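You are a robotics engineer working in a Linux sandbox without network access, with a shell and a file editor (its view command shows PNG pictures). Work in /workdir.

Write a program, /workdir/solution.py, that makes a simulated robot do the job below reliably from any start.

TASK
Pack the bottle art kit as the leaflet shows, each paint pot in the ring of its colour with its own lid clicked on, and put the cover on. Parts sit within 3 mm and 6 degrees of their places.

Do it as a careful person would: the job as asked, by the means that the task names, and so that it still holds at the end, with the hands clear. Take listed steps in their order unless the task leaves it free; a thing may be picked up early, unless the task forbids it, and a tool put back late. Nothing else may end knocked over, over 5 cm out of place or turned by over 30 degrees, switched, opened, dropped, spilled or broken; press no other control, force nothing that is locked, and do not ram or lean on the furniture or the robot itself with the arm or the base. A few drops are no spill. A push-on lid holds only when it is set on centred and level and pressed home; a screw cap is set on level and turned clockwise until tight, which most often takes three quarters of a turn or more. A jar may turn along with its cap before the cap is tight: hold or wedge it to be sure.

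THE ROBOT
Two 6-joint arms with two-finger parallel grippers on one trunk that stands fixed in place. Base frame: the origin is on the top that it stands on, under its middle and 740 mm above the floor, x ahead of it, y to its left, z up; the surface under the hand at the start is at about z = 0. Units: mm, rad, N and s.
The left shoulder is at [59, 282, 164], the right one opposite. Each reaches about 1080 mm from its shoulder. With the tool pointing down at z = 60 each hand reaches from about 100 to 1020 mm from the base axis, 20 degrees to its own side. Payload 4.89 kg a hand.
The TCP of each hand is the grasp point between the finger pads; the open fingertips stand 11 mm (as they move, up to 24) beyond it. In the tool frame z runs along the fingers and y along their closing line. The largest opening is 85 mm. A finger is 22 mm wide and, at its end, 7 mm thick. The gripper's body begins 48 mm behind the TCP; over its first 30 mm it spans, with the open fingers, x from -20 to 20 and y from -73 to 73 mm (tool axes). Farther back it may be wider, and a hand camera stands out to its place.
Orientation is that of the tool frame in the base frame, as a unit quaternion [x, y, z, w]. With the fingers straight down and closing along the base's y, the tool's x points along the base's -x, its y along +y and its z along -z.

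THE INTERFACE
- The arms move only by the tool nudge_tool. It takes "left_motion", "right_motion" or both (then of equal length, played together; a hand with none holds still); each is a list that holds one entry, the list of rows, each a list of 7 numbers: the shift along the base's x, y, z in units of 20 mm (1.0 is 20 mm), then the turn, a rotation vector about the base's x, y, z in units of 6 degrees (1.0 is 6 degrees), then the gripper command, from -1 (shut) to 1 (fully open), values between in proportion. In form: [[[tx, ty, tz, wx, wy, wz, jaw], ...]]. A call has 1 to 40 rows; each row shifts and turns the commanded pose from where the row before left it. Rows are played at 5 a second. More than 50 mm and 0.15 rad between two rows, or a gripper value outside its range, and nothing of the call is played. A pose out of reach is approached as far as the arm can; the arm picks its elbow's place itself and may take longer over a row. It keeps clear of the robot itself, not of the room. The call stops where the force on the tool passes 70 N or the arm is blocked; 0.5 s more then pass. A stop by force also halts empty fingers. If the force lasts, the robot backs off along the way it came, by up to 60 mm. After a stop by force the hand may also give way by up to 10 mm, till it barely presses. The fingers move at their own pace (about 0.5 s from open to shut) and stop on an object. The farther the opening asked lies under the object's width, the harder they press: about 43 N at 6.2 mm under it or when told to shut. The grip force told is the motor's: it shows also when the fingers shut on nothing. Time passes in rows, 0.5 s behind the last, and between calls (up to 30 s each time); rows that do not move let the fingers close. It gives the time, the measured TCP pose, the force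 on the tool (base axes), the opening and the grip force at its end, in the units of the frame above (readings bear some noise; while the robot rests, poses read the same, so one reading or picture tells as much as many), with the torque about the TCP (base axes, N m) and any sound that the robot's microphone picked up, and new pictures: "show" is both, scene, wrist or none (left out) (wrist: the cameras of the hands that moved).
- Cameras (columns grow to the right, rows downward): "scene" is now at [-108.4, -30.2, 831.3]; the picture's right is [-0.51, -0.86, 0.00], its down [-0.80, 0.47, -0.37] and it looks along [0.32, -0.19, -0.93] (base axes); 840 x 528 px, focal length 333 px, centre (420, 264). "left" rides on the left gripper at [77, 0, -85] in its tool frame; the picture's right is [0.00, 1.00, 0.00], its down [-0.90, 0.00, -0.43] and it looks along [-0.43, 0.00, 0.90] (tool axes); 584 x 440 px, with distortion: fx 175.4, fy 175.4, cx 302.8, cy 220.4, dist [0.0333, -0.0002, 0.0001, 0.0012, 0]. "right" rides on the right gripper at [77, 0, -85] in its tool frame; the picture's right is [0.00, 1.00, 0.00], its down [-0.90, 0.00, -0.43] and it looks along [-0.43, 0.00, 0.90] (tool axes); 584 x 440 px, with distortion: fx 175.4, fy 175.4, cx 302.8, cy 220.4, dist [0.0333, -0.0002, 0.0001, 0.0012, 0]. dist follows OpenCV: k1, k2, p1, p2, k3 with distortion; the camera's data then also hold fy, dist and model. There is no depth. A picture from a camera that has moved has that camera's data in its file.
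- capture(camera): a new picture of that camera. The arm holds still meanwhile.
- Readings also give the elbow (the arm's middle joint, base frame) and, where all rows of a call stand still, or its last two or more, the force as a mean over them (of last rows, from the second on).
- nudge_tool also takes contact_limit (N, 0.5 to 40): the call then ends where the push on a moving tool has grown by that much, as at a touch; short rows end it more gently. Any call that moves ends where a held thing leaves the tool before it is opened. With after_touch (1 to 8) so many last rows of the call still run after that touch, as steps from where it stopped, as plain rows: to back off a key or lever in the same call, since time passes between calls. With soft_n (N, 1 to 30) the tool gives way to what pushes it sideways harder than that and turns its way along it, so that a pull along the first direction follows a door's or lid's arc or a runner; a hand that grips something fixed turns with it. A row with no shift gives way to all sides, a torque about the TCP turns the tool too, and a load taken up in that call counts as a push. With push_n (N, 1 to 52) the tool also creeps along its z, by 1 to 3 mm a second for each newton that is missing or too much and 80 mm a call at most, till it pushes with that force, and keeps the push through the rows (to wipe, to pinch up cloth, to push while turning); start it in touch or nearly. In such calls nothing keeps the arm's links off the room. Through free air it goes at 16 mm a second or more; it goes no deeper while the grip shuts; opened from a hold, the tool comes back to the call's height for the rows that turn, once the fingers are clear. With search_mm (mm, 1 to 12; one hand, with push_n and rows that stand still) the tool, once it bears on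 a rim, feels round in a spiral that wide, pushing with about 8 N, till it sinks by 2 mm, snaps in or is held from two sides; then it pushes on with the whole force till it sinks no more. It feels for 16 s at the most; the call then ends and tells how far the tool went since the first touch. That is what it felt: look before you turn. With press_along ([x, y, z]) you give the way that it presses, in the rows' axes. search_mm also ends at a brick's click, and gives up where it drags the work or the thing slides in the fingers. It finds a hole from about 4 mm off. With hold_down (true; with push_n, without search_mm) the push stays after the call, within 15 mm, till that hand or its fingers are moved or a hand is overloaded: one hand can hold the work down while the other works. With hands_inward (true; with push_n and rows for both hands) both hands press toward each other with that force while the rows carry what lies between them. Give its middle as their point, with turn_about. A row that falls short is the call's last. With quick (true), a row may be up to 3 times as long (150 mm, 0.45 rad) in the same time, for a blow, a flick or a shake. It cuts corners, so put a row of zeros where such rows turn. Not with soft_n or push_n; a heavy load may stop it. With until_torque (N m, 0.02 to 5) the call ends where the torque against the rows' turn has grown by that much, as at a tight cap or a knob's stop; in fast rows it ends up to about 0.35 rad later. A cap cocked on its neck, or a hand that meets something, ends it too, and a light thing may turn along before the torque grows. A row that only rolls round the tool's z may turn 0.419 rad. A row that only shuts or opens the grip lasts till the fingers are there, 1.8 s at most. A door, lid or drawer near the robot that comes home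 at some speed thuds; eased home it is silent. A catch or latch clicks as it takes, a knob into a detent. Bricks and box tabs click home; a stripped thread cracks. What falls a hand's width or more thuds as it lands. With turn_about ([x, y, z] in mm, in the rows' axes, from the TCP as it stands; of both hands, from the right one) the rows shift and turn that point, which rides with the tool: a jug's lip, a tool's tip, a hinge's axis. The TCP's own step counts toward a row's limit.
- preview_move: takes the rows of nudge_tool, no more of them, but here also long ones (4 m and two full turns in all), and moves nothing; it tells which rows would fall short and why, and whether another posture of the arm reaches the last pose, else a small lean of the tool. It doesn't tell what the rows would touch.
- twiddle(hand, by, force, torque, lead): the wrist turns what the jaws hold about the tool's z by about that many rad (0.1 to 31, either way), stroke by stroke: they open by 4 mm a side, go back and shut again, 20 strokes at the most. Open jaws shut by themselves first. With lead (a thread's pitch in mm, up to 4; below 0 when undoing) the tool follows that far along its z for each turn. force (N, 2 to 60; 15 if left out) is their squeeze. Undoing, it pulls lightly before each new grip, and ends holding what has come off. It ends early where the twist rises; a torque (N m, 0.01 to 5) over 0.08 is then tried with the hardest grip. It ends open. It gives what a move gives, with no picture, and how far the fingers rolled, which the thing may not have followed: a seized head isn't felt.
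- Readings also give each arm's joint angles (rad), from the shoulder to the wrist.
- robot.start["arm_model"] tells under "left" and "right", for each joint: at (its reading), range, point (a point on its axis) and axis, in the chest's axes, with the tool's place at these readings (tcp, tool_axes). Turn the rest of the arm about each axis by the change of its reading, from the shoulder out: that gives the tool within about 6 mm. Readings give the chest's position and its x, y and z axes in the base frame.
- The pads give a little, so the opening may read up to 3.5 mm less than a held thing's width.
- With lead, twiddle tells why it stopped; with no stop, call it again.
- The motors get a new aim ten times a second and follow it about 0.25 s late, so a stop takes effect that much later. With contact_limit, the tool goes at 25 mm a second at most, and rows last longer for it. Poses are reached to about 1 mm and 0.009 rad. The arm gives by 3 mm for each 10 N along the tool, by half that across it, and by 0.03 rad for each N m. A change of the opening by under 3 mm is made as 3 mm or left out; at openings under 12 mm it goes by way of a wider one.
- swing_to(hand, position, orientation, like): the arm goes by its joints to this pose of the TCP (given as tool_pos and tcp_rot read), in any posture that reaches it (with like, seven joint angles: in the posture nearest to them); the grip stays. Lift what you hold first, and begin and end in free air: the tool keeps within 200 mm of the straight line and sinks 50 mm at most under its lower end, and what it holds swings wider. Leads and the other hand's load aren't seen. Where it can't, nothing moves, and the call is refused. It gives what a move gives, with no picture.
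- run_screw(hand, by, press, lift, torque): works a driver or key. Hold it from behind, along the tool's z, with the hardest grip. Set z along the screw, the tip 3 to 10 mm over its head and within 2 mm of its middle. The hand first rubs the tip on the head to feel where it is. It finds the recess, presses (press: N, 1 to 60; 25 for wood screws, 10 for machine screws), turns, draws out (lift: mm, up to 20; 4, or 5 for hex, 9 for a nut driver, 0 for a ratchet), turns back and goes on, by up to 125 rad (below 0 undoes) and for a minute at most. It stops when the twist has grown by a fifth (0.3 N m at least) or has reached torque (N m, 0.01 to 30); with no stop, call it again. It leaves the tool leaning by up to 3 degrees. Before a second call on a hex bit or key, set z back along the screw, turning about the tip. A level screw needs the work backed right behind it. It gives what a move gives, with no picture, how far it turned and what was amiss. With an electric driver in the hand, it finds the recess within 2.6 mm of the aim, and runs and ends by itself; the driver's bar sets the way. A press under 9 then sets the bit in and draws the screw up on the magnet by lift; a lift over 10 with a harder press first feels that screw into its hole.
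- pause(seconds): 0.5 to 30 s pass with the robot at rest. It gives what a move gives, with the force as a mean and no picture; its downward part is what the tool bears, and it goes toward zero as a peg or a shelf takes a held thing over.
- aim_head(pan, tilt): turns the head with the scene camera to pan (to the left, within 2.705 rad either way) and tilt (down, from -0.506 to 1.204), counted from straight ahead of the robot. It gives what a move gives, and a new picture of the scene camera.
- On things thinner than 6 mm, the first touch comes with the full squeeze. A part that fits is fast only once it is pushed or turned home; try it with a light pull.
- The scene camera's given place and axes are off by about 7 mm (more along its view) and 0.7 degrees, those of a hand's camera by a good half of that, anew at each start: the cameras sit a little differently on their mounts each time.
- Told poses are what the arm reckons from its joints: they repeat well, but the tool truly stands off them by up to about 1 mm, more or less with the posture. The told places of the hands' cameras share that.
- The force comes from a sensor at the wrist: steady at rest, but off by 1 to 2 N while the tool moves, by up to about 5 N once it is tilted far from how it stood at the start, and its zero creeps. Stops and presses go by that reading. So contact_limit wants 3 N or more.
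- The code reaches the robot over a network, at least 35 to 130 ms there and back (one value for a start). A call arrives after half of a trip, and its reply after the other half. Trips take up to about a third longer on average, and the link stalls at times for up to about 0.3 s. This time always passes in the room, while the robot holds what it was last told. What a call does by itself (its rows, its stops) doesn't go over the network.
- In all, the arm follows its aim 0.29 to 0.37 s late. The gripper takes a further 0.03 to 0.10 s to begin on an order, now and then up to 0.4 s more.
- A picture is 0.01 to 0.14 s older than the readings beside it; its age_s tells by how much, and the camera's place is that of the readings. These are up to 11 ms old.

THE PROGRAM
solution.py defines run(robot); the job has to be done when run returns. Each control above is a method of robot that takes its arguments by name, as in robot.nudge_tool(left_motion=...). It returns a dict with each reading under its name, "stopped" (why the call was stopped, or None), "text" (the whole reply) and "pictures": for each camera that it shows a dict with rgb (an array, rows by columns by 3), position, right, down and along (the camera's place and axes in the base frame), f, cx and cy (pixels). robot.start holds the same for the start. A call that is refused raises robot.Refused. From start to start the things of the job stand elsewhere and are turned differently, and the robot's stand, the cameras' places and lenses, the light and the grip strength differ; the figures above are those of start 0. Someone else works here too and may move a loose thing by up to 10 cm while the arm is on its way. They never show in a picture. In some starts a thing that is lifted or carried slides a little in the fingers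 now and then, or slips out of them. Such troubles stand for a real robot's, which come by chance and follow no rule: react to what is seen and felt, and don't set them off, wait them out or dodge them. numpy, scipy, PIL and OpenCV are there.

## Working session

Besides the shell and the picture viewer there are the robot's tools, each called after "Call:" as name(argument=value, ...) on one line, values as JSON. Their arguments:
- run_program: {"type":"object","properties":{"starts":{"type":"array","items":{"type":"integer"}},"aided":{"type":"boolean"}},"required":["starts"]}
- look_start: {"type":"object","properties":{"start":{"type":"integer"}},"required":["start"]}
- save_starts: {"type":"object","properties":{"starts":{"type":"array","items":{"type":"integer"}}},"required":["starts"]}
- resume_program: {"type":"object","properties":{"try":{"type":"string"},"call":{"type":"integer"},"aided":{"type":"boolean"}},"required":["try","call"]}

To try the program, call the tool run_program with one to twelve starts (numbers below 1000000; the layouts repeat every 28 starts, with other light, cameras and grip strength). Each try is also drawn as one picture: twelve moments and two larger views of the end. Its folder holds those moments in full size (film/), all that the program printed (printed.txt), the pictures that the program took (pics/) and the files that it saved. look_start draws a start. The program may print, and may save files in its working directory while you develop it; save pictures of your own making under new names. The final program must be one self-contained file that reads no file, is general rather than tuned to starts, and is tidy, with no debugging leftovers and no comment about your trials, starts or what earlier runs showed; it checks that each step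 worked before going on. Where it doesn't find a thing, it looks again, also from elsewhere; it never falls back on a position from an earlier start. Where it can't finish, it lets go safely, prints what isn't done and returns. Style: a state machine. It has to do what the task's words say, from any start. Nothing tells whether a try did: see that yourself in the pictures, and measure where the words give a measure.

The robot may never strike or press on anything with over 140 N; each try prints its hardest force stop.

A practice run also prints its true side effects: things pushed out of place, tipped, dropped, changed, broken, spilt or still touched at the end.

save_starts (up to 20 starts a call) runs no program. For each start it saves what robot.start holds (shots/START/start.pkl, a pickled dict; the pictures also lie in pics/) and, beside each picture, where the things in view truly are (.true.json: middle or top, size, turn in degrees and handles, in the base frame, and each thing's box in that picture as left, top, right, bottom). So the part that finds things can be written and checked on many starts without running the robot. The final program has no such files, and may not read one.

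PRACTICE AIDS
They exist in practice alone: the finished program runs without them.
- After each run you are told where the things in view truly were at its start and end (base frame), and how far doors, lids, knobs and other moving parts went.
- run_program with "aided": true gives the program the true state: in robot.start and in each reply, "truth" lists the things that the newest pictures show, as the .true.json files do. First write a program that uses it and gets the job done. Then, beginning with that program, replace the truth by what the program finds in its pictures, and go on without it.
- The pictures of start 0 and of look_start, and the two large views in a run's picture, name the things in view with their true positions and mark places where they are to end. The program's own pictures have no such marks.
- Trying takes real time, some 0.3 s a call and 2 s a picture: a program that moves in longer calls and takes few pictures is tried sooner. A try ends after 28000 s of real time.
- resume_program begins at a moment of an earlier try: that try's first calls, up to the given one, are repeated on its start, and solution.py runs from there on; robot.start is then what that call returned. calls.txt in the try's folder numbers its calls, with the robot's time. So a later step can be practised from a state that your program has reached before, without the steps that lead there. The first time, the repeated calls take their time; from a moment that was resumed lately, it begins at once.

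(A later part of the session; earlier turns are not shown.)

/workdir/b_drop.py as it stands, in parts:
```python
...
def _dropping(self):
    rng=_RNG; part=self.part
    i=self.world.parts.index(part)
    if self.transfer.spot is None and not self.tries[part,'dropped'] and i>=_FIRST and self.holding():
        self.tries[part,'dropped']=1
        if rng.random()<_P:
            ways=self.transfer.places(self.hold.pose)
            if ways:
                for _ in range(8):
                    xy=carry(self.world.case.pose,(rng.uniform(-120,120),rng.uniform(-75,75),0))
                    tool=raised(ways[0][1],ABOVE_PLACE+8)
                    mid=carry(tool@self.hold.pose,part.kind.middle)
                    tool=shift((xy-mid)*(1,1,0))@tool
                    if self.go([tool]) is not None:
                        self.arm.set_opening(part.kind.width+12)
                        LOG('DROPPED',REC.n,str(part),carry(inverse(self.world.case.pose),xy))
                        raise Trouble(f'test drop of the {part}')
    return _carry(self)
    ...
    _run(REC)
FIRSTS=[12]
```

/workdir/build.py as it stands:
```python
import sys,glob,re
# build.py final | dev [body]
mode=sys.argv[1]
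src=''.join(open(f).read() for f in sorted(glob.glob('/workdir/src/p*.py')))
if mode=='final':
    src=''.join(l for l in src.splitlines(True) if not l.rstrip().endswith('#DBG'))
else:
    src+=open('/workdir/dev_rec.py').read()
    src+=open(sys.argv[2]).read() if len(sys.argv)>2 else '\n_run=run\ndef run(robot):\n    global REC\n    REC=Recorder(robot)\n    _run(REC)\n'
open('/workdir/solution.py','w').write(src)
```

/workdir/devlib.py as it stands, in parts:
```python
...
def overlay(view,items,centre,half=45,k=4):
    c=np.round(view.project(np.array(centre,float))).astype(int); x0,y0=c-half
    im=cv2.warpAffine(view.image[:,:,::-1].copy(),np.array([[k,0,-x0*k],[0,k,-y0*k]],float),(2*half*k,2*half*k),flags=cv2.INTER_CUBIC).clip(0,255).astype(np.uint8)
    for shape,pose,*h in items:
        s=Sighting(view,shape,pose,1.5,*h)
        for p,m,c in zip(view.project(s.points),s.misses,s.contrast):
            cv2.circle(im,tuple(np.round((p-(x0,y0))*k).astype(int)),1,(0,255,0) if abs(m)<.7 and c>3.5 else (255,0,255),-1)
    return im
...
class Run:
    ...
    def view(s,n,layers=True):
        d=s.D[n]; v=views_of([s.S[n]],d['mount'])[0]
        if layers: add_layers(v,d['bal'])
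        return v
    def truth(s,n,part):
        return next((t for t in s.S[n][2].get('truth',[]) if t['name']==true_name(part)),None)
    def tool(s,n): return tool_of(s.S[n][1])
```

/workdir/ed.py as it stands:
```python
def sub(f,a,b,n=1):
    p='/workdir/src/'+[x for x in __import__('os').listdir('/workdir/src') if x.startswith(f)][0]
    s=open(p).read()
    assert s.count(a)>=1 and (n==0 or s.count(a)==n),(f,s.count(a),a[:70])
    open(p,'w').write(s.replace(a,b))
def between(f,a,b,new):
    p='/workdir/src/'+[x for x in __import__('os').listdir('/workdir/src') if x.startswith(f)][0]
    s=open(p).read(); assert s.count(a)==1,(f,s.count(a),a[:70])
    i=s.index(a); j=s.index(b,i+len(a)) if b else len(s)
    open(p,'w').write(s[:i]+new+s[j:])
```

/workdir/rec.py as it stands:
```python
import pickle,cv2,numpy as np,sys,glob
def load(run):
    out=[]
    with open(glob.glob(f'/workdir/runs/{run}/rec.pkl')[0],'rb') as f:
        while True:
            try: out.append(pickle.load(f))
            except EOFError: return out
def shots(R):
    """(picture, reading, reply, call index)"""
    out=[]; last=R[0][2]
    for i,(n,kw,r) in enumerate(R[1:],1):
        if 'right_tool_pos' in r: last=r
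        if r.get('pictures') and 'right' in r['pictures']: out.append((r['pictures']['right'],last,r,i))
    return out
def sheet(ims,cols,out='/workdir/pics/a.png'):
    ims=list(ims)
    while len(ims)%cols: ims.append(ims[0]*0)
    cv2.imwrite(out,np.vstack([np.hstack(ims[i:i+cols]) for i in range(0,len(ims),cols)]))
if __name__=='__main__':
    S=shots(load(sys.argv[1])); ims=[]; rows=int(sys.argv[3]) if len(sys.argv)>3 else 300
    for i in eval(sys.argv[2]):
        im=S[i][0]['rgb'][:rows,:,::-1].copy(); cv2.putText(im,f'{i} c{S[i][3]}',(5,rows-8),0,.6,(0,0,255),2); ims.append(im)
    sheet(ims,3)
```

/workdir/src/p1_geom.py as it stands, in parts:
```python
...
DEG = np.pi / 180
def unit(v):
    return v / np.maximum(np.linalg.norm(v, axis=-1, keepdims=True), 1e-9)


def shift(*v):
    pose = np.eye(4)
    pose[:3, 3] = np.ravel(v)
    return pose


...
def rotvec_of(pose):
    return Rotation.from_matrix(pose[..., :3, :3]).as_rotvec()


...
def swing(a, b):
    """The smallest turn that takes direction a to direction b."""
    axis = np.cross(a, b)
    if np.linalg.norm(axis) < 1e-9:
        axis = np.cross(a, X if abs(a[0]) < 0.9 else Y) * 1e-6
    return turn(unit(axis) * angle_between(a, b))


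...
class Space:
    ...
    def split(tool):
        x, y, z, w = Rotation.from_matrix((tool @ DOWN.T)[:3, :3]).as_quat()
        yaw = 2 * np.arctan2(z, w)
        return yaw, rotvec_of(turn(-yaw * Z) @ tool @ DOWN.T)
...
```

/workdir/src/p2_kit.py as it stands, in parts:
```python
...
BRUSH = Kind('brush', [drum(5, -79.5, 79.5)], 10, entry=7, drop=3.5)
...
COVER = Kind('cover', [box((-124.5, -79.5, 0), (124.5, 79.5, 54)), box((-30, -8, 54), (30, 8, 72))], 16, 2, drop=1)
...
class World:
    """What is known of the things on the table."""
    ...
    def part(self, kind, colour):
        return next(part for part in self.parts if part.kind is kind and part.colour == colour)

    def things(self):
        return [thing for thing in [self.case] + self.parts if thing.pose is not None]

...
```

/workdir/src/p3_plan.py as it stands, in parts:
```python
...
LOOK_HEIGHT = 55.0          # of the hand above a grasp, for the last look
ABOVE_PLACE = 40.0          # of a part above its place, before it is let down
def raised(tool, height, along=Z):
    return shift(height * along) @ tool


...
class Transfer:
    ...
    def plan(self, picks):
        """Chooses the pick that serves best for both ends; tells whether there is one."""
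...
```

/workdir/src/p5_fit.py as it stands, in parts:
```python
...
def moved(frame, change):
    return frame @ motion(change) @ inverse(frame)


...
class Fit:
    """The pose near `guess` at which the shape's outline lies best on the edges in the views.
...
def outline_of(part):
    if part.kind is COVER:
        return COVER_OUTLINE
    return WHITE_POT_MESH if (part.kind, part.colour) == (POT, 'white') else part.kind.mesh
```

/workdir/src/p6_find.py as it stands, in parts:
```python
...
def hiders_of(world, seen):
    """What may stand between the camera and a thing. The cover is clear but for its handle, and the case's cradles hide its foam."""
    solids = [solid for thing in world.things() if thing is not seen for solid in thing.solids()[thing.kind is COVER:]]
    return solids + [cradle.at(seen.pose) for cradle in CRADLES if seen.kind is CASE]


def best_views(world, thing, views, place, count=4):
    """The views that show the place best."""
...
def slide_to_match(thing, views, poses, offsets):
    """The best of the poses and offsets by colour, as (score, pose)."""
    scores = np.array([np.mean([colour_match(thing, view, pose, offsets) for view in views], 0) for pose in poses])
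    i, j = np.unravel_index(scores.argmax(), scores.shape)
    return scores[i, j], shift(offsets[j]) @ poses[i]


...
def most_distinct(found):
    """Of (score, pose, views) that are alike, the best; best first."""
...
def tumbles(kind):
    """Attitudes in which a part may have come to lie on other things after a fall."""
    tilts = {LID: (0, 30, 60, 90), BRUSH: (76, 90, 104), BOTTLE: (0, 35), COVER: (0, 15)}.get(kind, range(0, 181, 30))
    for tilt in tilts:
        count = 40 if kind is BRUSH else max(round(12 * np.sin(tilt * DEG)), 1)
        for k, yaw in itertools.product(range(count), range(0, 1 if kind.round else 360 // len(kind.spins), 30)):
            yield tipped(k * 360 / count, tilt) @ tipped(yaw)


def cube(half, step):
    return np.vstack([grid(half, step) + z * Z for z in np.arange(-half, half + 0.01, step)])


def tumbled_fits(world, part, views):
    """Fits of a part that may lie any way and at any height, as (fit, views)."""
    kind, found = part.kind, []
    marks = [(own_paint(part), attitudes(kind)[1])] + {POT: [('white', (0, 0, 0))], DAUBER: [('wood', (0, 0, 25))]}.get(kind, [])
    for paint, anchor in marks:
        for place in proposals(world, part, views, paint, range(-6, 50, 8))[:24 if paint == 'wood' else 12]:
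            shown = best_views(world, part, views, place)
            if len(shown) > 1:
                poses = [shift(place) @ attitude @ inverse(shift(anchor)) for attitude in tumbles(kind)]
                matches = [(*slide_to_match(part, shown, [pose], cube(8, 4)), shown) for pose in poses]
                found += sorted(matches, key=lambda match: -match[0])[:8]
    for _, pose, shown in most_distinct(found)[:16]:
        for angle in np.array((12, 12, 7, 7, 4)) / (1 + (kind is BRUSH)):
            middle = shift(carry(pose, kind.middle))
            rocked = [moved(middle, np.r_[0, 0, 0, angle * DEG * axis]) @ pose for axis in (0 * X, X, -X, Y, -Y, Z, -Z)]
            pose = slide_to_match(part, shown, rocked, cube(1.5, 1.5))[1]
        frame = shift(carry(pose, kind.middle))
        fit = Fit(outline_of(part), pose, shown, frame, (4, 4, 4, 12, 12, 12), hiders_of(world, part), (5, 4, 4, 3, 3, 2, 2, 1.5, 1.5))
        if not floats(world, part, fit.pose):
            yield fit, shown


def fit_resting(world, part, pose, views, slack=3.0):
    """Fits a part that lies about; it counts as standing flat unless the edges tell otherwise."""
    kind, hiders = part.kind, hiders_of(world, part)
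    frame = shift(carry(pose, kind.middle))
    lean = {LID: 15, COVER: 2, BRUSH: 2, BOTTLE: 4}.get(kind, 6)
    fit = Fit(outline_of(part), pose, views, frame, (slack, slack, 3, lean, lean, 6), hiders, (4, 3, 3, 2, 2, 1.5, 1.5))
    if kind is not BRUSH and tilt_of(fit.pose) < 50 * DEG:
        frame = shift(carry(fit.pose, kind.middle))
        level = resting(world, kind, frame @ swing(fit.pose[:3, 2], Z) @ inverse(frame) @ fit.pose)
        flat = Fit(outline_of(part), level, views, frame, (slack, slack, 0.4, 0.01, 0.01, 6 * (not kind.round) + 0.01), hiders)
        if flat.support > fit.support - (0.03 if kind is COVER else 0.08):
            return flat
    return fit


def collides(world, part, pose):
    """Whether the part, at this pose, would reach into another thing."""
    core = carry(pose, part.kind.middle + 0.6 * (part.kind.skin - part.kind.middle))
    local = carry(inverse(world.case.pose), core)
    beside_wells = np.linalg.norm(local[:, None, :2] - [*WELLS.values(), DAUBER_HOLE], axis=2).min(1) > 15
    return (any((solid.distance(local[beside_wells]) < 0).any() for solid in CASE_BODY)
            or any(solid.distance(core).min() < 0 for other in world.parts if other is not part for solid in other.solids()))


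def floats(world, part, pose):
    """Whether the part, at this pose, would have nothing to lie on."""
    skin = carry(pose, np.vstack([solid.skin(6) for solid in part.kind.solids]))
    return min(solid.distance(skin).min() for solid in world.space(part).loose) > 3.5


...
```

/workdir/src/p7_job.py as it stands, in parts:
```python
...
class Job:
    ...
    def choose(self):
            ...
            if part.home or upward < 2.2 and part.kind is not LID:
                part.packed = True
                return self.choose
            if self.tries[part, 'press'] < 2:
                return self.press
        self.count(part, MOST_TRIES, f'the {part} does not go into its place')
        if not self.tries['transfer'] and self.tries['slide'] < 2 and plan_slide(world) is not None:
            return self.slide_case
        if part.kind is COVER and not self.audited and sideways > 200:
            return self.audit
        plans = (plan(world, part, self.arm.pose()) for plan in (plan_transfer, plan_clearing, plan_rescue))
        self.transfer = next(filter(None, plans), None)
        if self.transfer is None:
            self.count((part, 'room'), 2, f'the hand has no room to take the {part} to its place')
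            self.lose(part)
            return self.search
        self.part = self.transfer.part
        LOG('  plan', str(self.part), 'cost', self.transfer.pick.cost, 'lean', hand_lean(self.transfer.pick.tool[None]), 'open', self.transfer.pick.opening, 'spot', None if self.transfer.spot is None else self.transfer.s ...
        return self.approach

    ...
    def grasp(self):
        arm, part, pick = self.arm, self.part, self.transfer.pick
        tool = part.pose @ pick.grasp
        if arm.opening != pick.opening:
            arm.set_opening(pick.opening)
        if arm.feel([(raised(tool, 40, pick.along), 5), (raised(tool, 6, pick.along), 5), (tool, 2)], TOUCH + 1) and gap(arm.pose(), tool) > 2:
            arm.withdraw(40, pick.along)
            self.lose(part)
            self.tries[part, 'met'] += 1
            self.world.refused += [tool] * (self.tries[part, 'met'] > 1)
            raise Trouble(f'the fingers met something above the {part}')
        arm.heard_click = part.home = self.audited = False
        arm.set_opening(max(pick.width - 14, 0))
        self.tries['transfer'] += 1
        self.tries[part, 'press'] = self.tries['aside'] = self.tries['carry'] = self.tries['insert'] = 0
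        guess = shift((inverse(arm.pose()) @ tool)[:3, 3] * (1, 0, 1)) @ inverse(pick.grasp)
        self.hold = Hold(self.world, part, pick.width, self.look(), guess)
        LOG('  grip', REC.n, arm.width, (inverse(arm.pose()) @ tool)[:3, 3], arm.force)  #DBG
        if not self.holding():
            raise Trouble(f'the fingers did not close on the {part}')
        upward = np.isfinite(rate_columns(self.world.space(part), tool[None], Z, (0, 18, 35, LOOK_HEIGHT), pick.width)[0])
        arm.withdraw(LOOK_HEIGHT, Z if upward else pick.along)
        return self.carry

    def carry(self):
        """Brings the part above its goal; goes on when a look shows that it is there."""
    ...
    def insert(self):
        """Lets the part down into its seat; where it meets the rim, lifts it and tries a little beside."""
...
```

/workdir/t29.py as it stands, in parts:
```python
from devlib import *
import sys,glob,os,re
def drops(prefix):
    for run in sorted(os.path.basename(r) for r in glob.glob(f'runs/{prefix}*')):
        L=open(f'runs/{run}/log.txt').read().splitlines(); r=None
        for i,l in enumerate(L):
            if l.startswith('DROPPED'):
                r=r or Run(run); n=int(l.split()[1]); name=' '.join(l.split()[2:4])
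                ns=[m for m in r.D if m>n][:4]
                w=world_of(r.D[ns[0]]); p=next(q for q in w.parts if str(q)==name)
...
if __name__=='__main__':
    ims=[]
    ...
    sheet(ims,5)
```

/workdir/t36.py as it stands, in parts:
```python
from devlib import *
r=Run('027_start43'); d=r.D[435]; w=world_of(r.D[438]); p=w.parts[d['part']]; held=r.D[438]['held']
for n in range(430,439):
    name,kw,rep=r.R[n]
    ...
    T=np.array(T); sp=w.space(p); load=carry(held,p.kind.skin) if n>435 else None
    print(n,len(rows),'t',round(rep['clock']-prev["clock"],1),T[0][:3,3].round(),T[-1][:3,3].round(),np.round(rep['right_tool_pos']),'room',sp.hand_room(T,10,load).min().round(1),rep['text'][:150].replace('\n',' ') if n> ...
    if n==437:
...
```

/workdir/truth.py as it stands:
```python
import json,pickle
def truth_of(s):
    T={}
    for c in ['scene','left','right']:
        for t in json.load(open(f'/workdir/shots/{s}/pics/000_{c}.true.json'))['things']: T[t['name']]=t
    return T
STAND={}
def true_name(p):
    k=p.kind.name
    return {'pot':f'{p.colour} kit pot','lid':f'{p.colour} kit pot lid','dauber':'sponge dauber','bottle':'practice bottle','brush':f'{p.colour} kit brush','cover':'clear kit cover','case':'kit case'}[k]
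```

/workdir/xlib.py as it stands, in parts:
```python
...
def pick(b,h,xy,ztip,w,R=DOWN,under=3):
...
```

Call:
run_program(starts=[58,59,60,61,62,63], aided=true)

```text
start 58: the program ran to its end; ended at 1009 s after 570 calls; force stops 0; side effects: none; picture: runs/028_start58/film.png
truly, at the start (base frame, mm): kit case middle [262.0, -128.0, 26.0], turned -90.0 degrees; blue kit pot middle [332.0, 113.0, 24.0], turned -46.0 degrees; yellow kit pot middle [179.0, 58.0, 24.0], turned -113.0 degrees; green kit pot middle [285.0, 245.0, 24.0], turned -173.0 degrees; red kit pot middle [194.0, 283.0, 24.0], turned 140.0 degrees; white kit pot middle [83.0, 163.0, 15.0], turned 161.0 degrees; black kit pot middle [114.0, -47.0, 15.0], turned 25.0 degrees; practice bottle middle [449.0, 68.0, 19.0], turned 88.0 degrees; sponge dauber middle [382.0, -194.0, 29.0], turned 163.0 degrees; orange kit brush middle [222.0, -398.0, 24.0], turned -90.0 degrees; purple kit brush middle [272.0, -398.0, 24.0], turned -90.0 degrees; clear kit cover middle [373.0, -406.0, 45.0], turned 89.0 degrees; blue kit pot lid middle [418.0, 267.0, 14.0], turned -135.0 degrees; yellow kit pot lid middle [441.0, -84.0, 14.0], turned -25.0 degrees; green kit pot lid middle [372.0, 176.0, 14.0], turned -20.0 degrees; red kit pot lid middle [496.0, 175.0, 14.0], turned 163.0 degrees
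truly, at the end (base frame, mm): kit case middle [262.0, -128.0, 26.0], turned -90.0 degrees; yellow kit pot middle [313.0, -80.0, 33.0], turned -85.0 degrees; green kit pot middle [314.0, -126.0, 33.0], turned -173.0 degrees; practice bottle middle [282.0, -217.0, 33.0], turned -90.0 degrees; sponge dauber middle [291.0, -170.0, 38.0], turned 161.0 degrees; orange kit brush middle [228.0, -131.0, 40.0], turned -90.0 degrees; purple kit brush middle [203.0, -129.0, 40.0], turned -90.0 degrees; clear kit cover middle [263.0, -128.0, 54.0], turned -90.0 degrees; blue kit pot lid middle [314.0, -32.0, 46.0], turned -45.0 degrees; yellow kit pot lid middle [313.0, -80.0, 46.0], turned -13.0 degrees; green kit pot lid middle [314.0, -126.0, 46.0], turned -155.0 degrees; red kit pot lid middle [268.0, -33.0, 46.0], turned 117.0 degrees; white kit pot lid middle [267.0, -80.0, 46.0], turned -60.0 degrees; black kit pot lid middle [267.0, -127.0, 46.0], turned -96.0 degrees; kit project board middle [337.0, -128.0, 14.0], turned -90.0 degrees; art kit leaflet middle [611.0, -140.0, 133.0], turned -90.0 degrees
Setback: the fingers did not close on the green lid.
Setback: test drop of the sponge dauber.
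Setback: test drop of the white bottle.
Setback: test drop of the purple brush.
Setback: test drop of the orange brush.
Setback: test drop of the clear cover.
Setback: the clear cover slipped out of the fingers.
The kit is packed and covered.

start 59: the program ran to its end; ended at 789 s after 442 calls; force stops 0; side effects: none; picture: runs/028_start59/film.png
truly, at the start (base frame, mm): kit case middle [217.0, -45.0, 26.0], turned -8.0 degrees; blue kit pot middle [297.0, 207.0, 24.0], turned -132.0 degrees; yellow kit pot middle [46.0, 121.0, 15.0], turned 74.0 degrees; green kit pot middle [304.0, 307.0, 24.0], turned 85.0 degrees; red kit pot middle [222.0, 242.0, 24.0], turned -90.0 degrees; white kit pot middle [169.0, 167.0, 24.0], turned -76.0 degrees; black kit pot middle [224.0, 187.0, 24.0], turned 35.0 degrees; practice bottle middle [431.0, -48.0, 19.0], turned -5.0 degrees; sponge dauber middle [355.0, -170.0, 29.0], turned -180.0 degrees; orange kit brush middle [222.0, -348.0, 24.0], turned -90.0 degrees; purple kit brush middle [272.0, -348.0, 24.0], turned -90.0 degrees; clear kit cover middle [417.0, -358.0, 45.0], turned -90.0 degrees; blue kit pot lid middle [388.0, 177.0, 14.0], turned -94.0 degrees; yellow kit pot lid middle [455.0, 246.0, 14.0], turned 134.0 degrees; green kit pot lid middle [430.0, 301.0, 14.0], turned -5.0 degrees; red kit pot lid middle [479.0, 83.0, 14.0], turned 176.0 degrees
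truly, at the end (base frame, mm): kit case middle [218.0, -44.0, 26.0], turned -8.0 degrees; green kit pot middle [225.0, 7.0, 33.0], turned 167.0 degrees; practice bottle middle [310.0, -37.0, 33.0], turned -8.0 degrees; sponge dauber middle [263.0, -23.0, 38.0], turned 37.0 degrees; orange kit brush middle [217.0, -78.0, 40.0], turned -8.0 degrees; purple kit brush middle [213.0, -105.0, 40.0], turned -8.0 degrees; clear kit cover middle [217.0, -44.0, 54.0], turned -8.0 degrees; blue kit pot lid middle [132.0, 20.0, 46.0], turned 4.0 degrees; yellow kit pot lid middle [177.0, 13.0, 46.0], turned -160.0 degrees; green kit pot lid middle [225.0, 7.0, 46.0], turned -149.0 degrees; red kit pot lid middle [125.0, -27.0, 46.0], turned -14.0 degrees; white kit pot lid middle [171.0, -33.0, 46.0], turned 1.0 degrees; black kit pot lid middle [218.0, -39.0, 46.0], turned 18.0 degrees; kit project board middle [337.0, -78.0, 14.0], turned -90.0 degrees; art kit leaflet middle [616.0, -107.0, 133.0], turned -92.0 degrees
Setback: the yellow pot has shifted between the fingers.
Setback: test drop of the white bottle.
Setback: test drop of the purple brush.
Setback: test drop of the orange brush.
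Setback: test drop of the clear cover.
The kit is packed and covered.

start 60: the program ran to its end; ended at 1077 s after 640 calls; force stops 0; side effects: none; picture: runs/028_start60/film.png
truly, at the start (base frame, mm): kit case middle [262.0, -178.0, 26.0], turned -90.0 degrees; blue kit pot middle [241.0, 198.0, 24.0], turned 79.0 degrees; yellow kit pot middle [91.0, -6.0, 15.0], turned 77.0 degrees; green kit pot middle [318.0, 122.0, 24.0], turned 148.0 degrees; red kit pot middle [118.0, 66.0, 15.0], turned 125.0 degrees; white kit pot middle [175.0, 78.0, 24.0], turned -123.0 degrees; black kit pot middle [287.0, 12.0, 24.0], turned -90.0 degrees; practice bottle middle [434.0, -142.0, 19.0], turned 86.0 degrees; sponge dauber middle [469.0, -290.0, 29.0], turned 120.0 degrees; orange kit brush middle [222.0, -447.0, 24.0], turned -90.0 degrees; purple kit brush middle [273.0, -447.0, 24.0], turned -90.0 degrees; clear kit cover middle [417.0, -458.0, 45.0], turned -90.0 degrees; blue kit pot lid middle [393.0, -38.0, 14.0], turned -18.0 degrees; yellow kit pot lid middle [525.0, 124.0, 5.0], turned -3.0 degrees; green kit pot lid middle [381.0, 46.0, 14.0], turned 108.0 degrees; red kit pot lid middle [346.0, 224.0, 14.0], turned 3.0 degrees
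truly, at the end (base frame, mm): kit case middle [261.0, -178.0, 26.0], turned -90.0 degrees; blue kit pot middle [313.0, -83.0, 33.0], turned 94.0 degrees; yellow kit pot middle [314.0, -129.0, 33.0], turned 78.0 degrees; green kit pot middle [304.0, -176.0, 42.0], turned -125.0 degrees; red kit pot middle [266.0, -82.0, 33.0], turned 53.0 degrees; white kit pot middle [267.0, -129.0, 33.0], turned 163.0 degrees; black kit pot middle [266.0, -177.0, 33.0], turned 58.0 degrees; practice bottle middle [282.0, -267.0, 33.0], turned -90.0 degrees; sponge dauber middle [289.0, -220.0, 38.0], turned -110.0 degrees; orange kit brush middle [227.0, -181.0, 40.0], turned -90.0 degrees; purple kit brush middle [201.0, -181.0, 40.0], turned -90.0 degrees; clear kit cover middle [417.0, -458.0, 45.0], turned -90.0 degrees; blue kit pot lid middle [313.0, -83.0, 46.0], turned 42.0 degrees; yellow kit pot lid middle [314.0, -129.0, 46.0], turned -4.0 degrees; green kit pot lid middle [316.0, -177.0, 37.0], turned 41.0 degrees; red kit pot lid middle [266.0, -82.0, 46.0], turned -72.0 degrees
Setback: the fingers did not close on the blue pot.
Setback: test drop of the sponge dauber.
Setback: test drop of the white bottle.
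Setback: test drop of the purple brush.
Setback: no way is free for the purple brush.
Setback: no way is free for the purple brush.
Setback: no way is free for the purple brush.
Setback: no way is free for the purple brush.
Setback: no way is free for the purple brush.
Setback: test drop of the orange brush.
Setback: the fingers met something above the green lid.
Cannot go on: not found: green lid.
Not done: green lid, yellow lid, blue lid, black lid, white lid, red lid, sponge dauber, white bottle, purple brush, orange brush, clear cover.

start 61: the program ran to its end; ended at 890 s after 551 calls; force stops 0; side effects: none; picture: runs/028_start61/film.png
truly, at the start (base frame, mm): kit case middle [262.0, -78.0, 26.0], turned -90.0 degrees; blue kit pot middle [337.0, 118.0, 24.0], turned -49.0 degrees; yellow kit pot middle [55.0, 136.0, 15.0], turned 168.0 degrees; green kit pot middle [118.0, 11.0, 15.0], turned 24.0 degrees; red kit pot middle [180.0, 224.0, 24.0], turned -173.0 degrees; white kit pot middle [44.0, 275.0, 15.0], turned 7.0 degrees; black kit pot middle [274.0, 285.0, 24.0], turned -94.0 degrees; practice bottle middle [419.0, 17.0, 19.0], turned 178.0 degrees; sponge dauber middle [330.0, -273.0, 29.0], turned 104.0 degrees; orange kit brush middle [222.0, -348.0, 24.0], turned -90.0 degrees; purple kit brush middle [272.0, -348.0, 24.0], turned -90.0 degrees; clear kit cover middle [428.0, -433.0, 45.0], turned -172.0 degrees; blue kit pot lid middle [375.0, 287.0, 14.0], turned 69.0 degrees; yellow kit pot lid middle [520.0, 175.0, 10.0], turned -83.0 degrees; green kit pot lid middle [372.0, 168.0, 14.0], turned 11.0 degrees; red kit pot lid middle [422.0, -73.0, 14.0], turned -122.0 degrees
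truly, at the end (base frame, mm): kit case middle [263.0, -78.0, 26.0], turned -90.0 degrees; blue kit pot middle [313.0, 18.0, 33.0], turned -4.0 degrees; yellow kit pot middle [314.0, -29.0, 33.0], turned 168.0 degrees; green kit pot middle [314.0, -76.0, 33.0], turned 145.0 degrees; red kit pot middle [268.0, 18.0, 33.0], turned 111.0 degrees; white kit pot middle [268.0, -29.0, 33.0], turned 144.0 degrees; black kit pot middle [268.0, -76.0, 33.0], turned 101.0 degrees; practice bottle middle [283.0, -169.0, 33.0], turned -90.0 degrees; sponge dauber middle [291.0, -119.0, 38.0], turned -79.0 degrees; orange kit brush middle [228.0, -72.0, 40.0], turned -90.0 degrees; purple kit brush middle [203.0, -82.0, 40.0], turned -90.0 degrees; clear kit cover middle [263.0, -26.0, 63.0], turned -89.0 degrees; blue kit pot lid middle [313.0, 18.0, 46.0], turned 69.0 degrees; yellow kit pot lid middle [314.0, -29.0, 46.0], turned -8.0 degrees; green kit pot lid middle [314.0, -76.0, 46.0], turned -108.0 degrees; red kit pot lid middle [268.0, 18.0, 46.0], turned -153.0 degrees
Setback: the white pot has shifted between the fingers.
Setback: test drop of the white bottle.
Setback: test drop of the orange brush.
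Setback: test drop of the clear cover.
Cannot go on: not found: clear cover.
Not done: clear cover.

start 62: the program ran to its end; ended at 1033 s after 621 calls; force stops 0; side effects: none; picture: runs/028_start62/film.png
truly, at the start (base frame, mm): kit case middle [127.0, -168.0, 24.0], turned -2.0 degrees; blue kit pot middle [234.0, 203.0, 24.0], turned -49.0 degrees; yellow kit pot middle [187.0, 144.0, 24.0], turned -173.0 degrees; green kit pot middle [331.0, 35.0, 24.0], turned 154.0 degrees; red kit pot middle [176.0, 219.0, 24.0], turned 43.0 degrees; white kit pot middle [170.0, 324.0, 24.0], turned -66.0 degrees; black kit pot middle [328.0, 101.0, 24.0], turned 36.0 degrees; practice bottle middle [341.0, -46.0, 19.0], turned 66.0 degrees; sponge dauber middle [440.0, -167.0, 29.0], turned -150.0 degrees; orange kit brush middle [204.0, -344.0, 24.0], turned -91.0 degrees; purple kit brush middle [254.0, -346.0, 24.0], turned -91.0 degrees; clear kit cover middle [370.0, -369.0, 45.0], turned -83.0 degrees; blue kit pot lid middle [442.0, 218.0, 14.0], turned 179.0 degrees; yellow kit pot lid middle [499.0, 231.0, 14.0], turned -100.0 degrees; green kit pot lid middle [448.0, 292.0, 14.0], turned -58.0 degrees; red kit pot lid middle [356.0, 186.0, 14.0], turned 118.0 degrees
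truly, at the end (base frame, mm): kit case middle [127.0, -168.0, 24.0], turned -1.0 degrees; green kit pot middle [128.0, -116.0, 31.0], turned -99.0 degrees; black kit pot middle [127.0, -163.0, 31.0], turned -121.0 degrees; practice bottle middle [215.0, -149.0, 37.0], turned -2.0 degrees; sponge dauber middle [169.0, -141.0, 39.0], turned -98.0 degrees; orange kit brush middle [130.0, -203.0, 39.0], turned -1.0 degrees; purple kit brush middle [129.0, -228.0, 39.0], turned 0.0 degrees; clear kit cover middle [126.0, -168.0, 52.0], turned 179.0 degrees; blue kit pot lid middle [33.0, -115.0, 38.0], turned -151.0 degrees; yellow kit pot lid middle [79.0, -115.0, 41.0], turned 19.0 degrees; green kit pot lid middle [127.0, -116.0, 44.0], turned -163.0 degrees; red kit pot lid middle [31.0, -161.0, 38.0], turned 88.0 degrees; white kit pot lid middle [79.0, -162.0, 41.0], turned -62.0 degrees; black kit pot lid middle [126.0, -163.0, 44.0], turned 15.0 degrees; kit project board middle [326.0, -78.0, 14.0], turned -91.0 degrees
Setback: test drop of the sponge dauber.
Setback: test drop of the white bottle.
Setback: test drop of the purple brush.
Setback: test drop of the orange brush.
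Setback: test drop of the clear cover.
The kit is packed and covered.

start 63: the program ran to its end; ended at 980 s after 564 calls; force stops 0; side effects: none; picture: runs/028_start63/film.png
truly, at the start (base frame, mm): kit case middle [181.0, -153.0, 26.0], turned -180.0 degrees; blue kit pot middle [246.0, 231.0, 24.0], turned 54.0 degrees; yellow kit pot middle [196.0, 118.0, 24.0], turned -11.0 degrees; green kit pot middle [279.0, 296.0, 24.0], turned 141.0 degrees; red kit pot middle [41.0, 238.0, 15.0], turned -156.0 degrees; white kit pot middle [86.0, 122.0, 15.0], turned -88.0 degrees; black kit pot middle [287.0, 112.0, 24.0], turned -90.0 degrees; practice bottle middle [511.0, 208.0, 19.0], turned -119.0 degrees; sponge dauber middle [471.0, -193.0, 29.0], turned -163.0 degrees; orange kit brush middle [222.0, -348.0, 24.0], turned -90.0 degrees; purple kit brush middle [272.0, -348.0, 24.0], turned -90.0 degrees; clear kit cover middle [463.0, -411.0, 45.0], turned -10.0 degrees; blue kit pot lid middle [445.0, 1.0, 14.0], turned -63.0 degrees; yellow kit pot lid middle [394.0, 269.0, 14.0], turned 87.0 degrees; green kit pot lid middle [387.0, 182.0, 14.0], turned 71.0 degrees; red kit pot lid middle [461.0, 57.0, 14.0], turned 27.0 degrees
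truly, at the end (base frame, mm): kit case middle [182.0, -153.0, 26.0], turned -180.0 degrees; practice bottle middle [93.0, -174.0, 33.0], turned 179.0 degrees; sponge dauber middle [140.0, -181.0, 38.0], turned -10.0 degrees; orange kit brush middle [178.0, -118.0, 40.0], turned -180.0 degrees; purple kit brush middle [178.0, -93.0, 40.0], turned -180.0 degrees; clear kit cover middle [181.0, -153.0, 54.0], turned 0.0 degrees; blue kit pot lid middle [277.0, -204.0, 46.0], turned -17.0 degrees; yellow kit pot lid middle [231.0, -204.0, 46.0], turned 144.0 degrees; green kit pot lid middle [183.0, -204.0, 46.0], turned -91.0 degrees; red kit pot lid middle [277.0, -157.0, 46.0], turned 57.0 degrees; white kit pot lid middle [231.0, -158.0, 46.0], turned 30.0 degrees; black kit pot lid middle [182.0, -158.0, 46.0], turned 38.0 degrees; kit project board middle [337.0, -78.0, 14.0], turned -90.0 degrees
Setback: the load has moved in the fingers.
Setback: the green lid has shifted between the fingers.
Setback: the blue lid has shifted between the fingers.
Setback: the white pot has shifted between the fingers.
Setback: test drop of the sponge dauber.
Setback: test drop of the white bottle.
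Setback: test drop of the purple brush.
Setback: test drop of the orange brush.
Setback: the clear cover slipped out of the fingers.
Setback: test drop of the clear cover.
The kit is packed and covered.
```

```bash
cd /workdir; sed -n '/DROPPED.*purple brush/,/DROPPED.*orange/p' runs/028_start60/log.txt | grep -v "  case\|  held\|  hold" | cut -c1-170 | head -30; echo ----; sed -n '/DROPPED.*orange/,$p' runs/028_start61/log.txt | grep "orange\|cover\|check" | cut -c1-170; cat > t35.py <<'E'
from devlib import *
import sys
r=Run(sys.argv[1]); w=World(); last={}
P=[p for p in w.parts if str(p) in sys.argv[3].split(',')]
for n in sorted(r.S):
    for p in P:
        t=r.truth(n,p)
        if t and (str(p) not in last or np.linalg.norm(np.subtract(t['centre'],last[str(p)]))>2.5) and n>int(sys.argv[2]):
            last[str(p)]=t['centre']; print(n,p,t['centre'],t['tilt'],r.D[n]['state'] if n in r.D else '')
E
python3 t35.py 028_start60 300 "green pot,green lid"; python3 t35.py 028_start61 380 "orange brush,clear cover"
```

```text
DROPPED 342 purple brush [49.76, 45.66, 0.0]
SETBACK 342 test drop of the purple brush
LOST purple brush
found purple brush 0.95 0.83 [323.78, -230.59, 34.87] tilt 90.64 False T[324, -230, 35] y-60 t81
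CHOOSE purple brush 351 615 [130.97, -5.96, 30.42]
  plan purple brush cost 11.72 lean [0.64] open 16 spot None
  look 353 True 0.79 123.91 [0.31, -0.04, -0.35] [324.1, -230.63, 34.52] T[324, -230, 35] y-60 t81
CHOOSE purple brush 353 630 [131.28, -6.31, 30.33]
  plan purple brush cost 8.21 lean [45.03] open 28 spot [1.0, 0.0, 0.0, 304.71, 6.62, 13.96]
  look 355 True 0.87 107.28 [-0.22, 0.14, 0.16] [323.88, -230.49, 34.68] T[324, -230, 35] y-60 t81
  grip 358 9.9 [0.31, -0.65, 1.01] [3.4, 1.4, -0.2]
  load 361 [301.94, 6.82, 54.83] T[304, 6, 53] y-1 t62 off [214.13, 14.24, 89.07]
SETBACK 361 no way is free for the purple brush
SETBACK 361 no way is free for the purple brush
SETBACK 361 no way is free for the purple brush
SETBACK 361 no way is free for the purple brush
SETBACK 361 no way is free for the purple brush
  call 362 [333.4, 6.8, 34.0] F [0.3, 1.0, 0.7] w 9.6 stopped in row 17 (right hand): the force on the tool changed by as much as was asked; the []
LOST purple brush
found purple brush 0.94 0.9 [305.1, 7.13, 13.48] tilt 90.38 False T[305, 7, 14] y-1 t63
CHOOSE purple brush 372 677 [216.01, -27.1, 89.15]
  plan purple brush cost 4.07 lean [0.42] open 28 spot None
  look 374 True 1.0 127.09 [-0.28, 0.07, 0.74] [304.82, 7.2, 14.22] T[305, 7, 14] y-1 t63
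  grip 377 9.6 [0.81, -1.27, -0.66] [0.0, -0.3, -0.2]
  load 380 [201.94, -182.27, 80.87] T[202, -182, 81] y-90 t64 off [0.59, 39.58, 0.38]
  load 382 [201.41, -182.37, 52.57] T[202, -182, 52] y-90 t64 off [0.54, 11.63, 0.16]
  call 383 [201.4, -178.3, 60.1] F [0.7, 0.7, 0.0] w 9.6 stopped in row 12 (right hand): the force on the tool changed by as much as was asked; the []
  load 384 [201.21, -182.71, 39.9] T[201, -182, 40] y-90 t64 off [0.17, -0.92, 0.23]
  INSERT purple brush 0 drop 0.0 force [0.7, 0.7, 0.0] [0.17, -0.92, 0.23]
  check 387 True 0.95 121.42 [0.24, 0.21, -0.47, -0.0, 0.58, 0.13] [0.31, -0.47, 0.6] T[201, -182, 40] y-90 t63 T[261, -178, 26] y-90 t0
----
DROPPED 361 orange brush [57.94, 10.07, -0.0]
SETBACK 361 test drop of the orange brush
LOST orange brush
found orange brush 0.87 0.88 [270.82, -133.26, 52.45] tilt 96.12 False T[271, -133, 52] y-90 t26
CHOOSE orange brush 370 621 [65.73, 11.87, 6.13]
  plan orange brush cost 5.73 lean [7.06] open 28 spot None
  INSERT orange brush 0 drop 0.0 force [0.1, 0.1, 0.4] [0.68, -1.02, 0.23]
  check 385 True 0.9 132.0 [-0.61, -0.69, -0.25, 0.0, 0.12, 0.09] [0.92, -0.25, 0.15] T[228, -81, 40] y-90 t27 T[263, -78, 26] y-90 t0
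CHOOSE orange brush 385 652 [0.92, -0.25, 0.15]
CHOOSE clear cover 385 652 [391.73, -8.29, 81.89]
  audit orange brush 0.99 205.33 [0.2, 0.07, -0.16, -0.0, 0.01, -0.08]
CHOOSE orange brush 389 655 [0.75, -0.41, 0.13]
CHOOSE clear cover 389 655 [391.94, -5.26, 81.86]
  plan clear cover cost 0.17 lean [0.0] open 34 spot None
DROPPED 397 clear cover [-49.64, 4.8, 0.0]
SETBACK 397 test drop of the clear cover
LOST clear cover
STUCK 550 not found: clear cover
302 green pot [314.0, -177.0, 33.0] 0 check
302 green lid [314.0, -177.0, 46.0] 0 check
361 green pot [325.0, -168.0, 44.0] 81 look_at_load
361 green lid [334.0, -159.0, 46.0] 81 look_at_load
440 green pot [318.0, 17.0, 66.0] 91 look_at_load
440 green lid [305.0, 17.0, 66.0] 91 look_at_load
444 green pot [319.0, 18.0, 24.0] 86 check
444 green lid [306.0, 18.0, 25.0] 86 check
452 green pot [314.0, -177.0, 98.0] 178 look_at_load
452 green lid [314.0, -176.0, 85.0] 178 look_at_load
454 green pot [312.0, -178.0, 69.0] 178 look_at_load
454 green lid [312.0, -178.0, 56.0] 178 look_at_load
456 green pot [312.0, -178.0, 57.0] 178 look_at_load
456 green lid [312.0, -177.0, 44.0] 178 look_at_load
470 green pot [304.0, -176.0, 42.0] 121 check
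470 green lid [315.0, -177.0, 36.0] 121 check
382 orange brush [228.0, -81.0, 40.0] 23 look_at_load
382 clear cover [428.0, -433.0, 45.0] 0 look_at_load
400 orange brush [228.0, -72.0, 40.0] 108 look_from
400 clear cover [263.0, -26.0, 63.0] 7 look_from
```

```bash
cd /workdir && for s in 58 59 62 63; do echo == $s; sed -n '/CHOOSE clear cover/,$p' runs/028_start$s/log.txt | grep "DROPPED\|SETBACK\|found\|grip\|check\|plan\|audit orange" | cut -c1-135; done; sed -i "s/027_start43/028_start60/; s/r.D\[435\]/r.D[358]/; s/r.D\[438\]/r.D[358]/; s/held=r.D\[438\]/held=r.D[361]/; s/range(430,439)/range(356,362)/; s/n>435/n>357/; s/n==437/n==-1/; s/ if n>436 else ''/ if 0 else ''/" t36.py; python3 t36.py 2>&1 | head -8
```

```text
== 58
  audit orange brush 0.98 208.97 [0.31, 0.18, -0.35, -0.0, -0.08, -0.0]
  plan clear cover cost 0.12 lean [0.0] open 34 spot None
  grip 489 16.1 [-0.1, 0.15, 0.53] [-1.5, 1.0, 1.8]
DROPPED 492 clear cover [92.18, 19.23, 0.0]
SETBACK 492 test drop of the clear cover
found clear cover 0.76 0.61 [276.74, -215.38, 67.17] tilt 11.47 False T[276, -219, 64] y-92 t9
  plan clear cover cost 0.82 lean [11.47] open 34 spot None
  plan clear cover cost 0.54 lean [12.12] open 34 spot None
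  grip 556 16.1 [-0.26, 0.09, 0.34] [-0.5, 0.6, 0.5]
SETBACK 560 the clear cover slipped out of the fingers
found clear cover 0.89 0.69 [262.85, -127.3, 54.64] tilt 0.37 True T[263, -128, 54] y-90 t0
== 59
  audit orange brush 1.0 208.3 [0.47, 0.15, -0.42, 0.0, 0.76, 0.39]
  plan clear cover cost 0.16 lean [0.0] open 34 spot None
  grip 414 16.0 [-0.12, -0.42, -0.13] [-1.2, 0.3, 2.8]
DROPPED 417 clear cover [114.72, 70.04, 0.0]
SETBACK 417 test drop of the clear cover
found clear cover 0.83 0.74 [326.7, 10.93, 63.5] tilt 10.4 False T[327, 10, 63] y-9 t11
  plan clear cover cost 0.97 lean [10.4] open 34 spot None
  grip 431 16.0 [0.17, -0.77, 0.54] [-0.3, 0.2, 1.9]
  check 441 True 0.95 99.59 [-0.64, -0.19, -0.96, -0.21, -0.2, -0.27] [0.67, -0.96, 0.4] T[217, -44, 54] y-8 t0 T[218, -44, 26] y-8 t0
== 62
  audit orange brush 0.99 213.27 [0.18, 0.02, -0.25, 0.0, -0.11, 0.1]
  plan clear cover cost 0.17 lean [0.0] open 34 spot None
  grip 449 16.1 [-0.81, -0.19, -0.53] [-0.7, -0.4, 0.4]
DROPPED 452 clear cover [112.25, 13.66, -0.0]
SETBACK 452 test drop of the clear cover
found clear cover 0.79 0.51 [228.68, -149.35, 62.74] tilt 10.57 False T[232, -152, 63] y-180 t8
  plan clear cover cost 0.46 lean [10.57] open 34 spot None
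  grip 610 16.8 [-0.82, 0.23, 0.92] [-0.5, 0.5, 0.6]
  check 620 True 0.98 100.33 [0.56, 0.15, -0.25, -0.61, -0.2, 0.05] [0.58, -0.25, 0.65] T[126, -168, 52] y179 t4 T[127, -168, 24] y-1 t
== 63
  audit orange brush 1.0 203.8 [0.1, 0.34, 0.09, -0.0, 0.65, -0.21]
  plan clear cover cost 0.48 lean [0.0] open 34 spot None
  grip 461 16.0 [-0.04, -0.79, 0.46] [-0.1, 0.4, -0.6]
SETBACK 462 the clear cover slipped out of the fingers
found clear cover 0.91 0.79 [462.85, -410.63, 44.96] tilt 0.37 False T[463, -410, 45] y-10 t0
  audit orange brush 0.99 221.48 [-0.04, -0.29, -0.31, 0.0, -1.01, 0.16]
  check 483 True 0.99 122.18 [0.33, -0.01, -1.18, 0.73, -0.98, 0.07] [0.69, 1.06, 0.54] T[92, -174, 33] y-180 t0 T[182, -153, 26] y-180
  plan clear cover cost 0.32 lean [0.37] open 34 spot None
  grip 488 16.0 [0.03, -0.29, -0.55] [-0.1, -0.6, -0.4]
DROPPED 491 clear cover [-51.05, 19.53, 0.0]
SETBACK 491 test drop of the clear cover
found clear cover 0.82 0.56 [232.26, -176.48, 67.21] tilt 10.32 False T[233, -169, 66] y-178 t9
  plan clear cover cost 0.74 lean [10.32] open 34 spot None
  grip 553 18.9 [-0.54, -0.06, -0.1] [0.5, 2.1, 0.0]
  check 563 True 0.88 101.83 [0.05, -0.41, 0.34, 0.15, -0.65, -0.18] [0.41, 0.34, 0.7] T[181, -153, 54] y0 t0 T[182, -153, 26] y-180 t0
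356 14 t 3.7 [ 385. -229.   89.] [ 351. -247.   50.] [ 352. -246.   50.] room -0.9 
357 1 t 1.1 [ 352. -246.   50.] [ 352. -246.   50.] [ 352. -247.   50.] room -1.1 
358 capture
359 4 t 1.7 [ 352. -247.   50.] [ 386. -227.   89.] [ 385. -227.   88.] room -4.7 
360 16 t 4.0 [ 385. -227.   88.] [333.   7.  77.] [332.   6.  77.] room 16.4 
361 capture
424 [('black pot', [266.0, -177.0, 33.0]), ('sponge dauber', [289.0, -220.0, 38.0])]
426 [('black pot', [266.0, -177.0, 33.0]), ('sponge dauber', [289.0, -220.0, 38.0])]
```

```bash
cd /workdir && cat > t38.py <<'E'
from t29 import *
ims=[]
for run,r,n,ns,w,p,t,f in drops('028'):
    if p.kind is not COVER or run[-2:] not in ('61','62'): continue
    V=[r.view(x) for x in ns]; c=np.array(t['centre'],float)+30*Z
    for v in best_views(w,p,V,c)[:2]:
        ims.append(overlay(v,[],c,140,1))
        v.image=np.repeat(v.layers['handle'].astype(np.float32)[...,None]*255,3,2); ims.append(overlay(v,[],c,140,1))
sheet(ims,4)
E
python3 t38.py
```

```text
(no output)
```

View /workdir/pics/a.png

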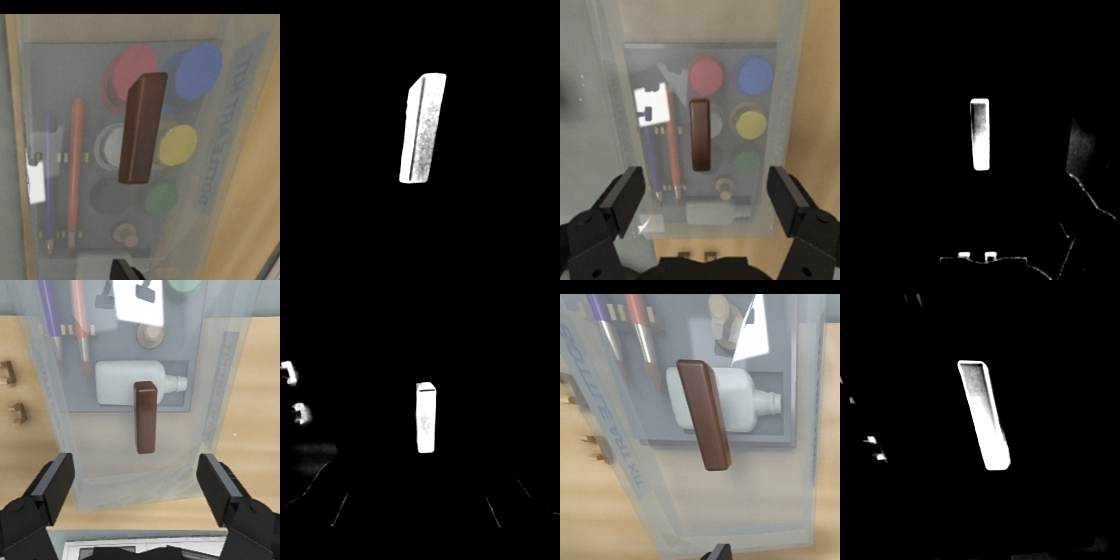

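```bash
cd /workdir && python3 - <<'E'
from ed import *
between('p6','''    for _, pose, shown in most_distinct(found)[:16]:''','def fit_resting(','''    for _, pose, shown in most_distinct(found)[:3 if kind is COVER else 16]:
        for angle in np.array((12, 12, 7, 7, 4)) / (1 + (kind is BRUSH)):
            frame = shift(carry(pose, marks[0][1]))
            rocked = [moved(frame, np.r_[0, 0, 0, angle * DEG * axis]) @ pose for axis in (0 * X, X, -X, Y, -Y, Z, -Z)]
            pose = slide_to_match(part, shown, rocked, cube(1.5, 1.5))[1]
        guesses, frame, hiders = [pose], shift(carry(pose, marks[0][1])), hiders_of(world, part)
        if kind is COVER:           # its handle tells all but the roll
            pose = Fit(COVER.mesh, pose, shown, frame, (4, 4, 4, 8, 8, 8), hiders).pose
            level = moved(frame, np.r_[0, 0, 0, rotvec_of(swing(pose[:3, 1], unit(np.cross(Z, pose[:3, 0]))))]) @ pose
            guesses = [moved(frame, np.r_[0, 0, 0, roll * DEG * pose[:3, 0]]) @ level for roll in range(-16, 17, 2)]
        reaches = (2.5, 2, 1.5, 1.5) if kind is COVER else (5, 4, 4, 3, 3, 2, 2, 1.5, 1.5)
        fit = max((Fit(outline_of(part), guess, shown, frame, (4, 4, 4, 12, 12, 12), hiders, reaches) for guess in guesses),
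                  key=lambda fit: fit.support)
        if not floats(world, part, fit.pose):
            yield fit, shown


''')
sub('p6',"COVER: (0, 15)}","COVER: (0,)}")
sub('p6','''    """Whether the part, at this pose, would reach into another thing."""
''','''    """Whether the part, at this pose, would reach into another thing. The cover is hollow, and may have fallen over things."""
    if part.kind is COVER and part.missed_at:
        return False
''')
sub('p7',"tool[None], Z, (0, 18, 35, LOOK_HEIGHT), pick.width)","tool[None], Z, (8, 18, 35, LOOK_HEIGHT), pick.width)")
sub('p7','''        if part.kind is COVER and not self.audited and sideways > 200:
            return self.audit
        plans = (plan(world, part, self.arm.pose()) for plan in (plan_transfer, plan_clearing, plan_rescue))
        self.transfer = next(filter(None, plans), None)
''','''        planners = [plan_transfer, plan_clearing, plan_rescue]
        if part.kind is COVER and not self.audited:
            if sideways > 155:
                return self.audit
            if part.missed_at:          # it fell on the kit: set it aside first, so as to look the kit over
                planners.reverse()
        self.transfer = next(filter(None, (plan(world, part, self.arm.pose()) for plan in planners)), None)
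''')
sub('p7',"                planners.reverse()\n","                planners.insert(0, plan_rescue)\n")
E
export OMP_NUM_THREADS=1 OPENBLAS_NUM_THREADS=1; (K=cover python3 t30.py 028 0 2 > a.txt 2>&1 & K=cover python3 t30.py 028 1 2 > b.txt 2>&1; wait); sort a.txt b.txt | sed 's/ | wrong 0.00 ....//; s/start//' | cut -c1-130
```

```text
58 492 clear cover tilt 9 -> 9 err 1.5 col 0.70 sup 0.75 | wrong 0.38 0.31 7+0s w16 c1 direct
59 417 clear cover tilt 11 -> 11 err 1.1 col 0.82 sup 0.76 | wrong 0.15 0.52 7+0s w16 c1 direct
61 397 clear cover tilt 7 -> 7 err 1.2 col 0.64 sup 0.76 | wrong 0.29 0.40 10+0s w16 c0 direct
62 452 clear cover tilt 8 -> 8 err 0.9 col 0.84 sup 0.81 | wrong 0.39 0.35 7+0s w16 c1 direct
63 491 clear cover tilt 9 -> 9 err 1.0 col 0.77 sup 0.77 | wrong 0.34 0.33 9+0s w16 c1 direct
```

```bash
cd /workdir && python3 - <<'E'
s=open('b_drop.py').read()
s=s.replace("FIRSTS=[12]","FIRSTS=[0]").replace("_P=0.85","_P=0.3")
s=s.replace("                    tool=raised(ways[0][1],ABOVE_PLACE+8)\n","""                    tool=raised(ways[0][1],ABOVE_PLACE+8)
                    if rng.random()<0.6 or part.kind is COVER:
                        u=rng.uniform(0.1,0.9); xy=(1-u)*self.arm.pose()[:3,3]+u*tool[:3,3]; tool[2,3]=max(tool[2,3],self.arm.pose()[2,3])+10
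""").replace("if rng.random()<_P:","if rng.random()<(_P if part.kind is not COVER else 0.7):")
open('b_drop.py','w').write(s)
E
python3 build.py dev b_drop.py
```

```text
(no output)
```

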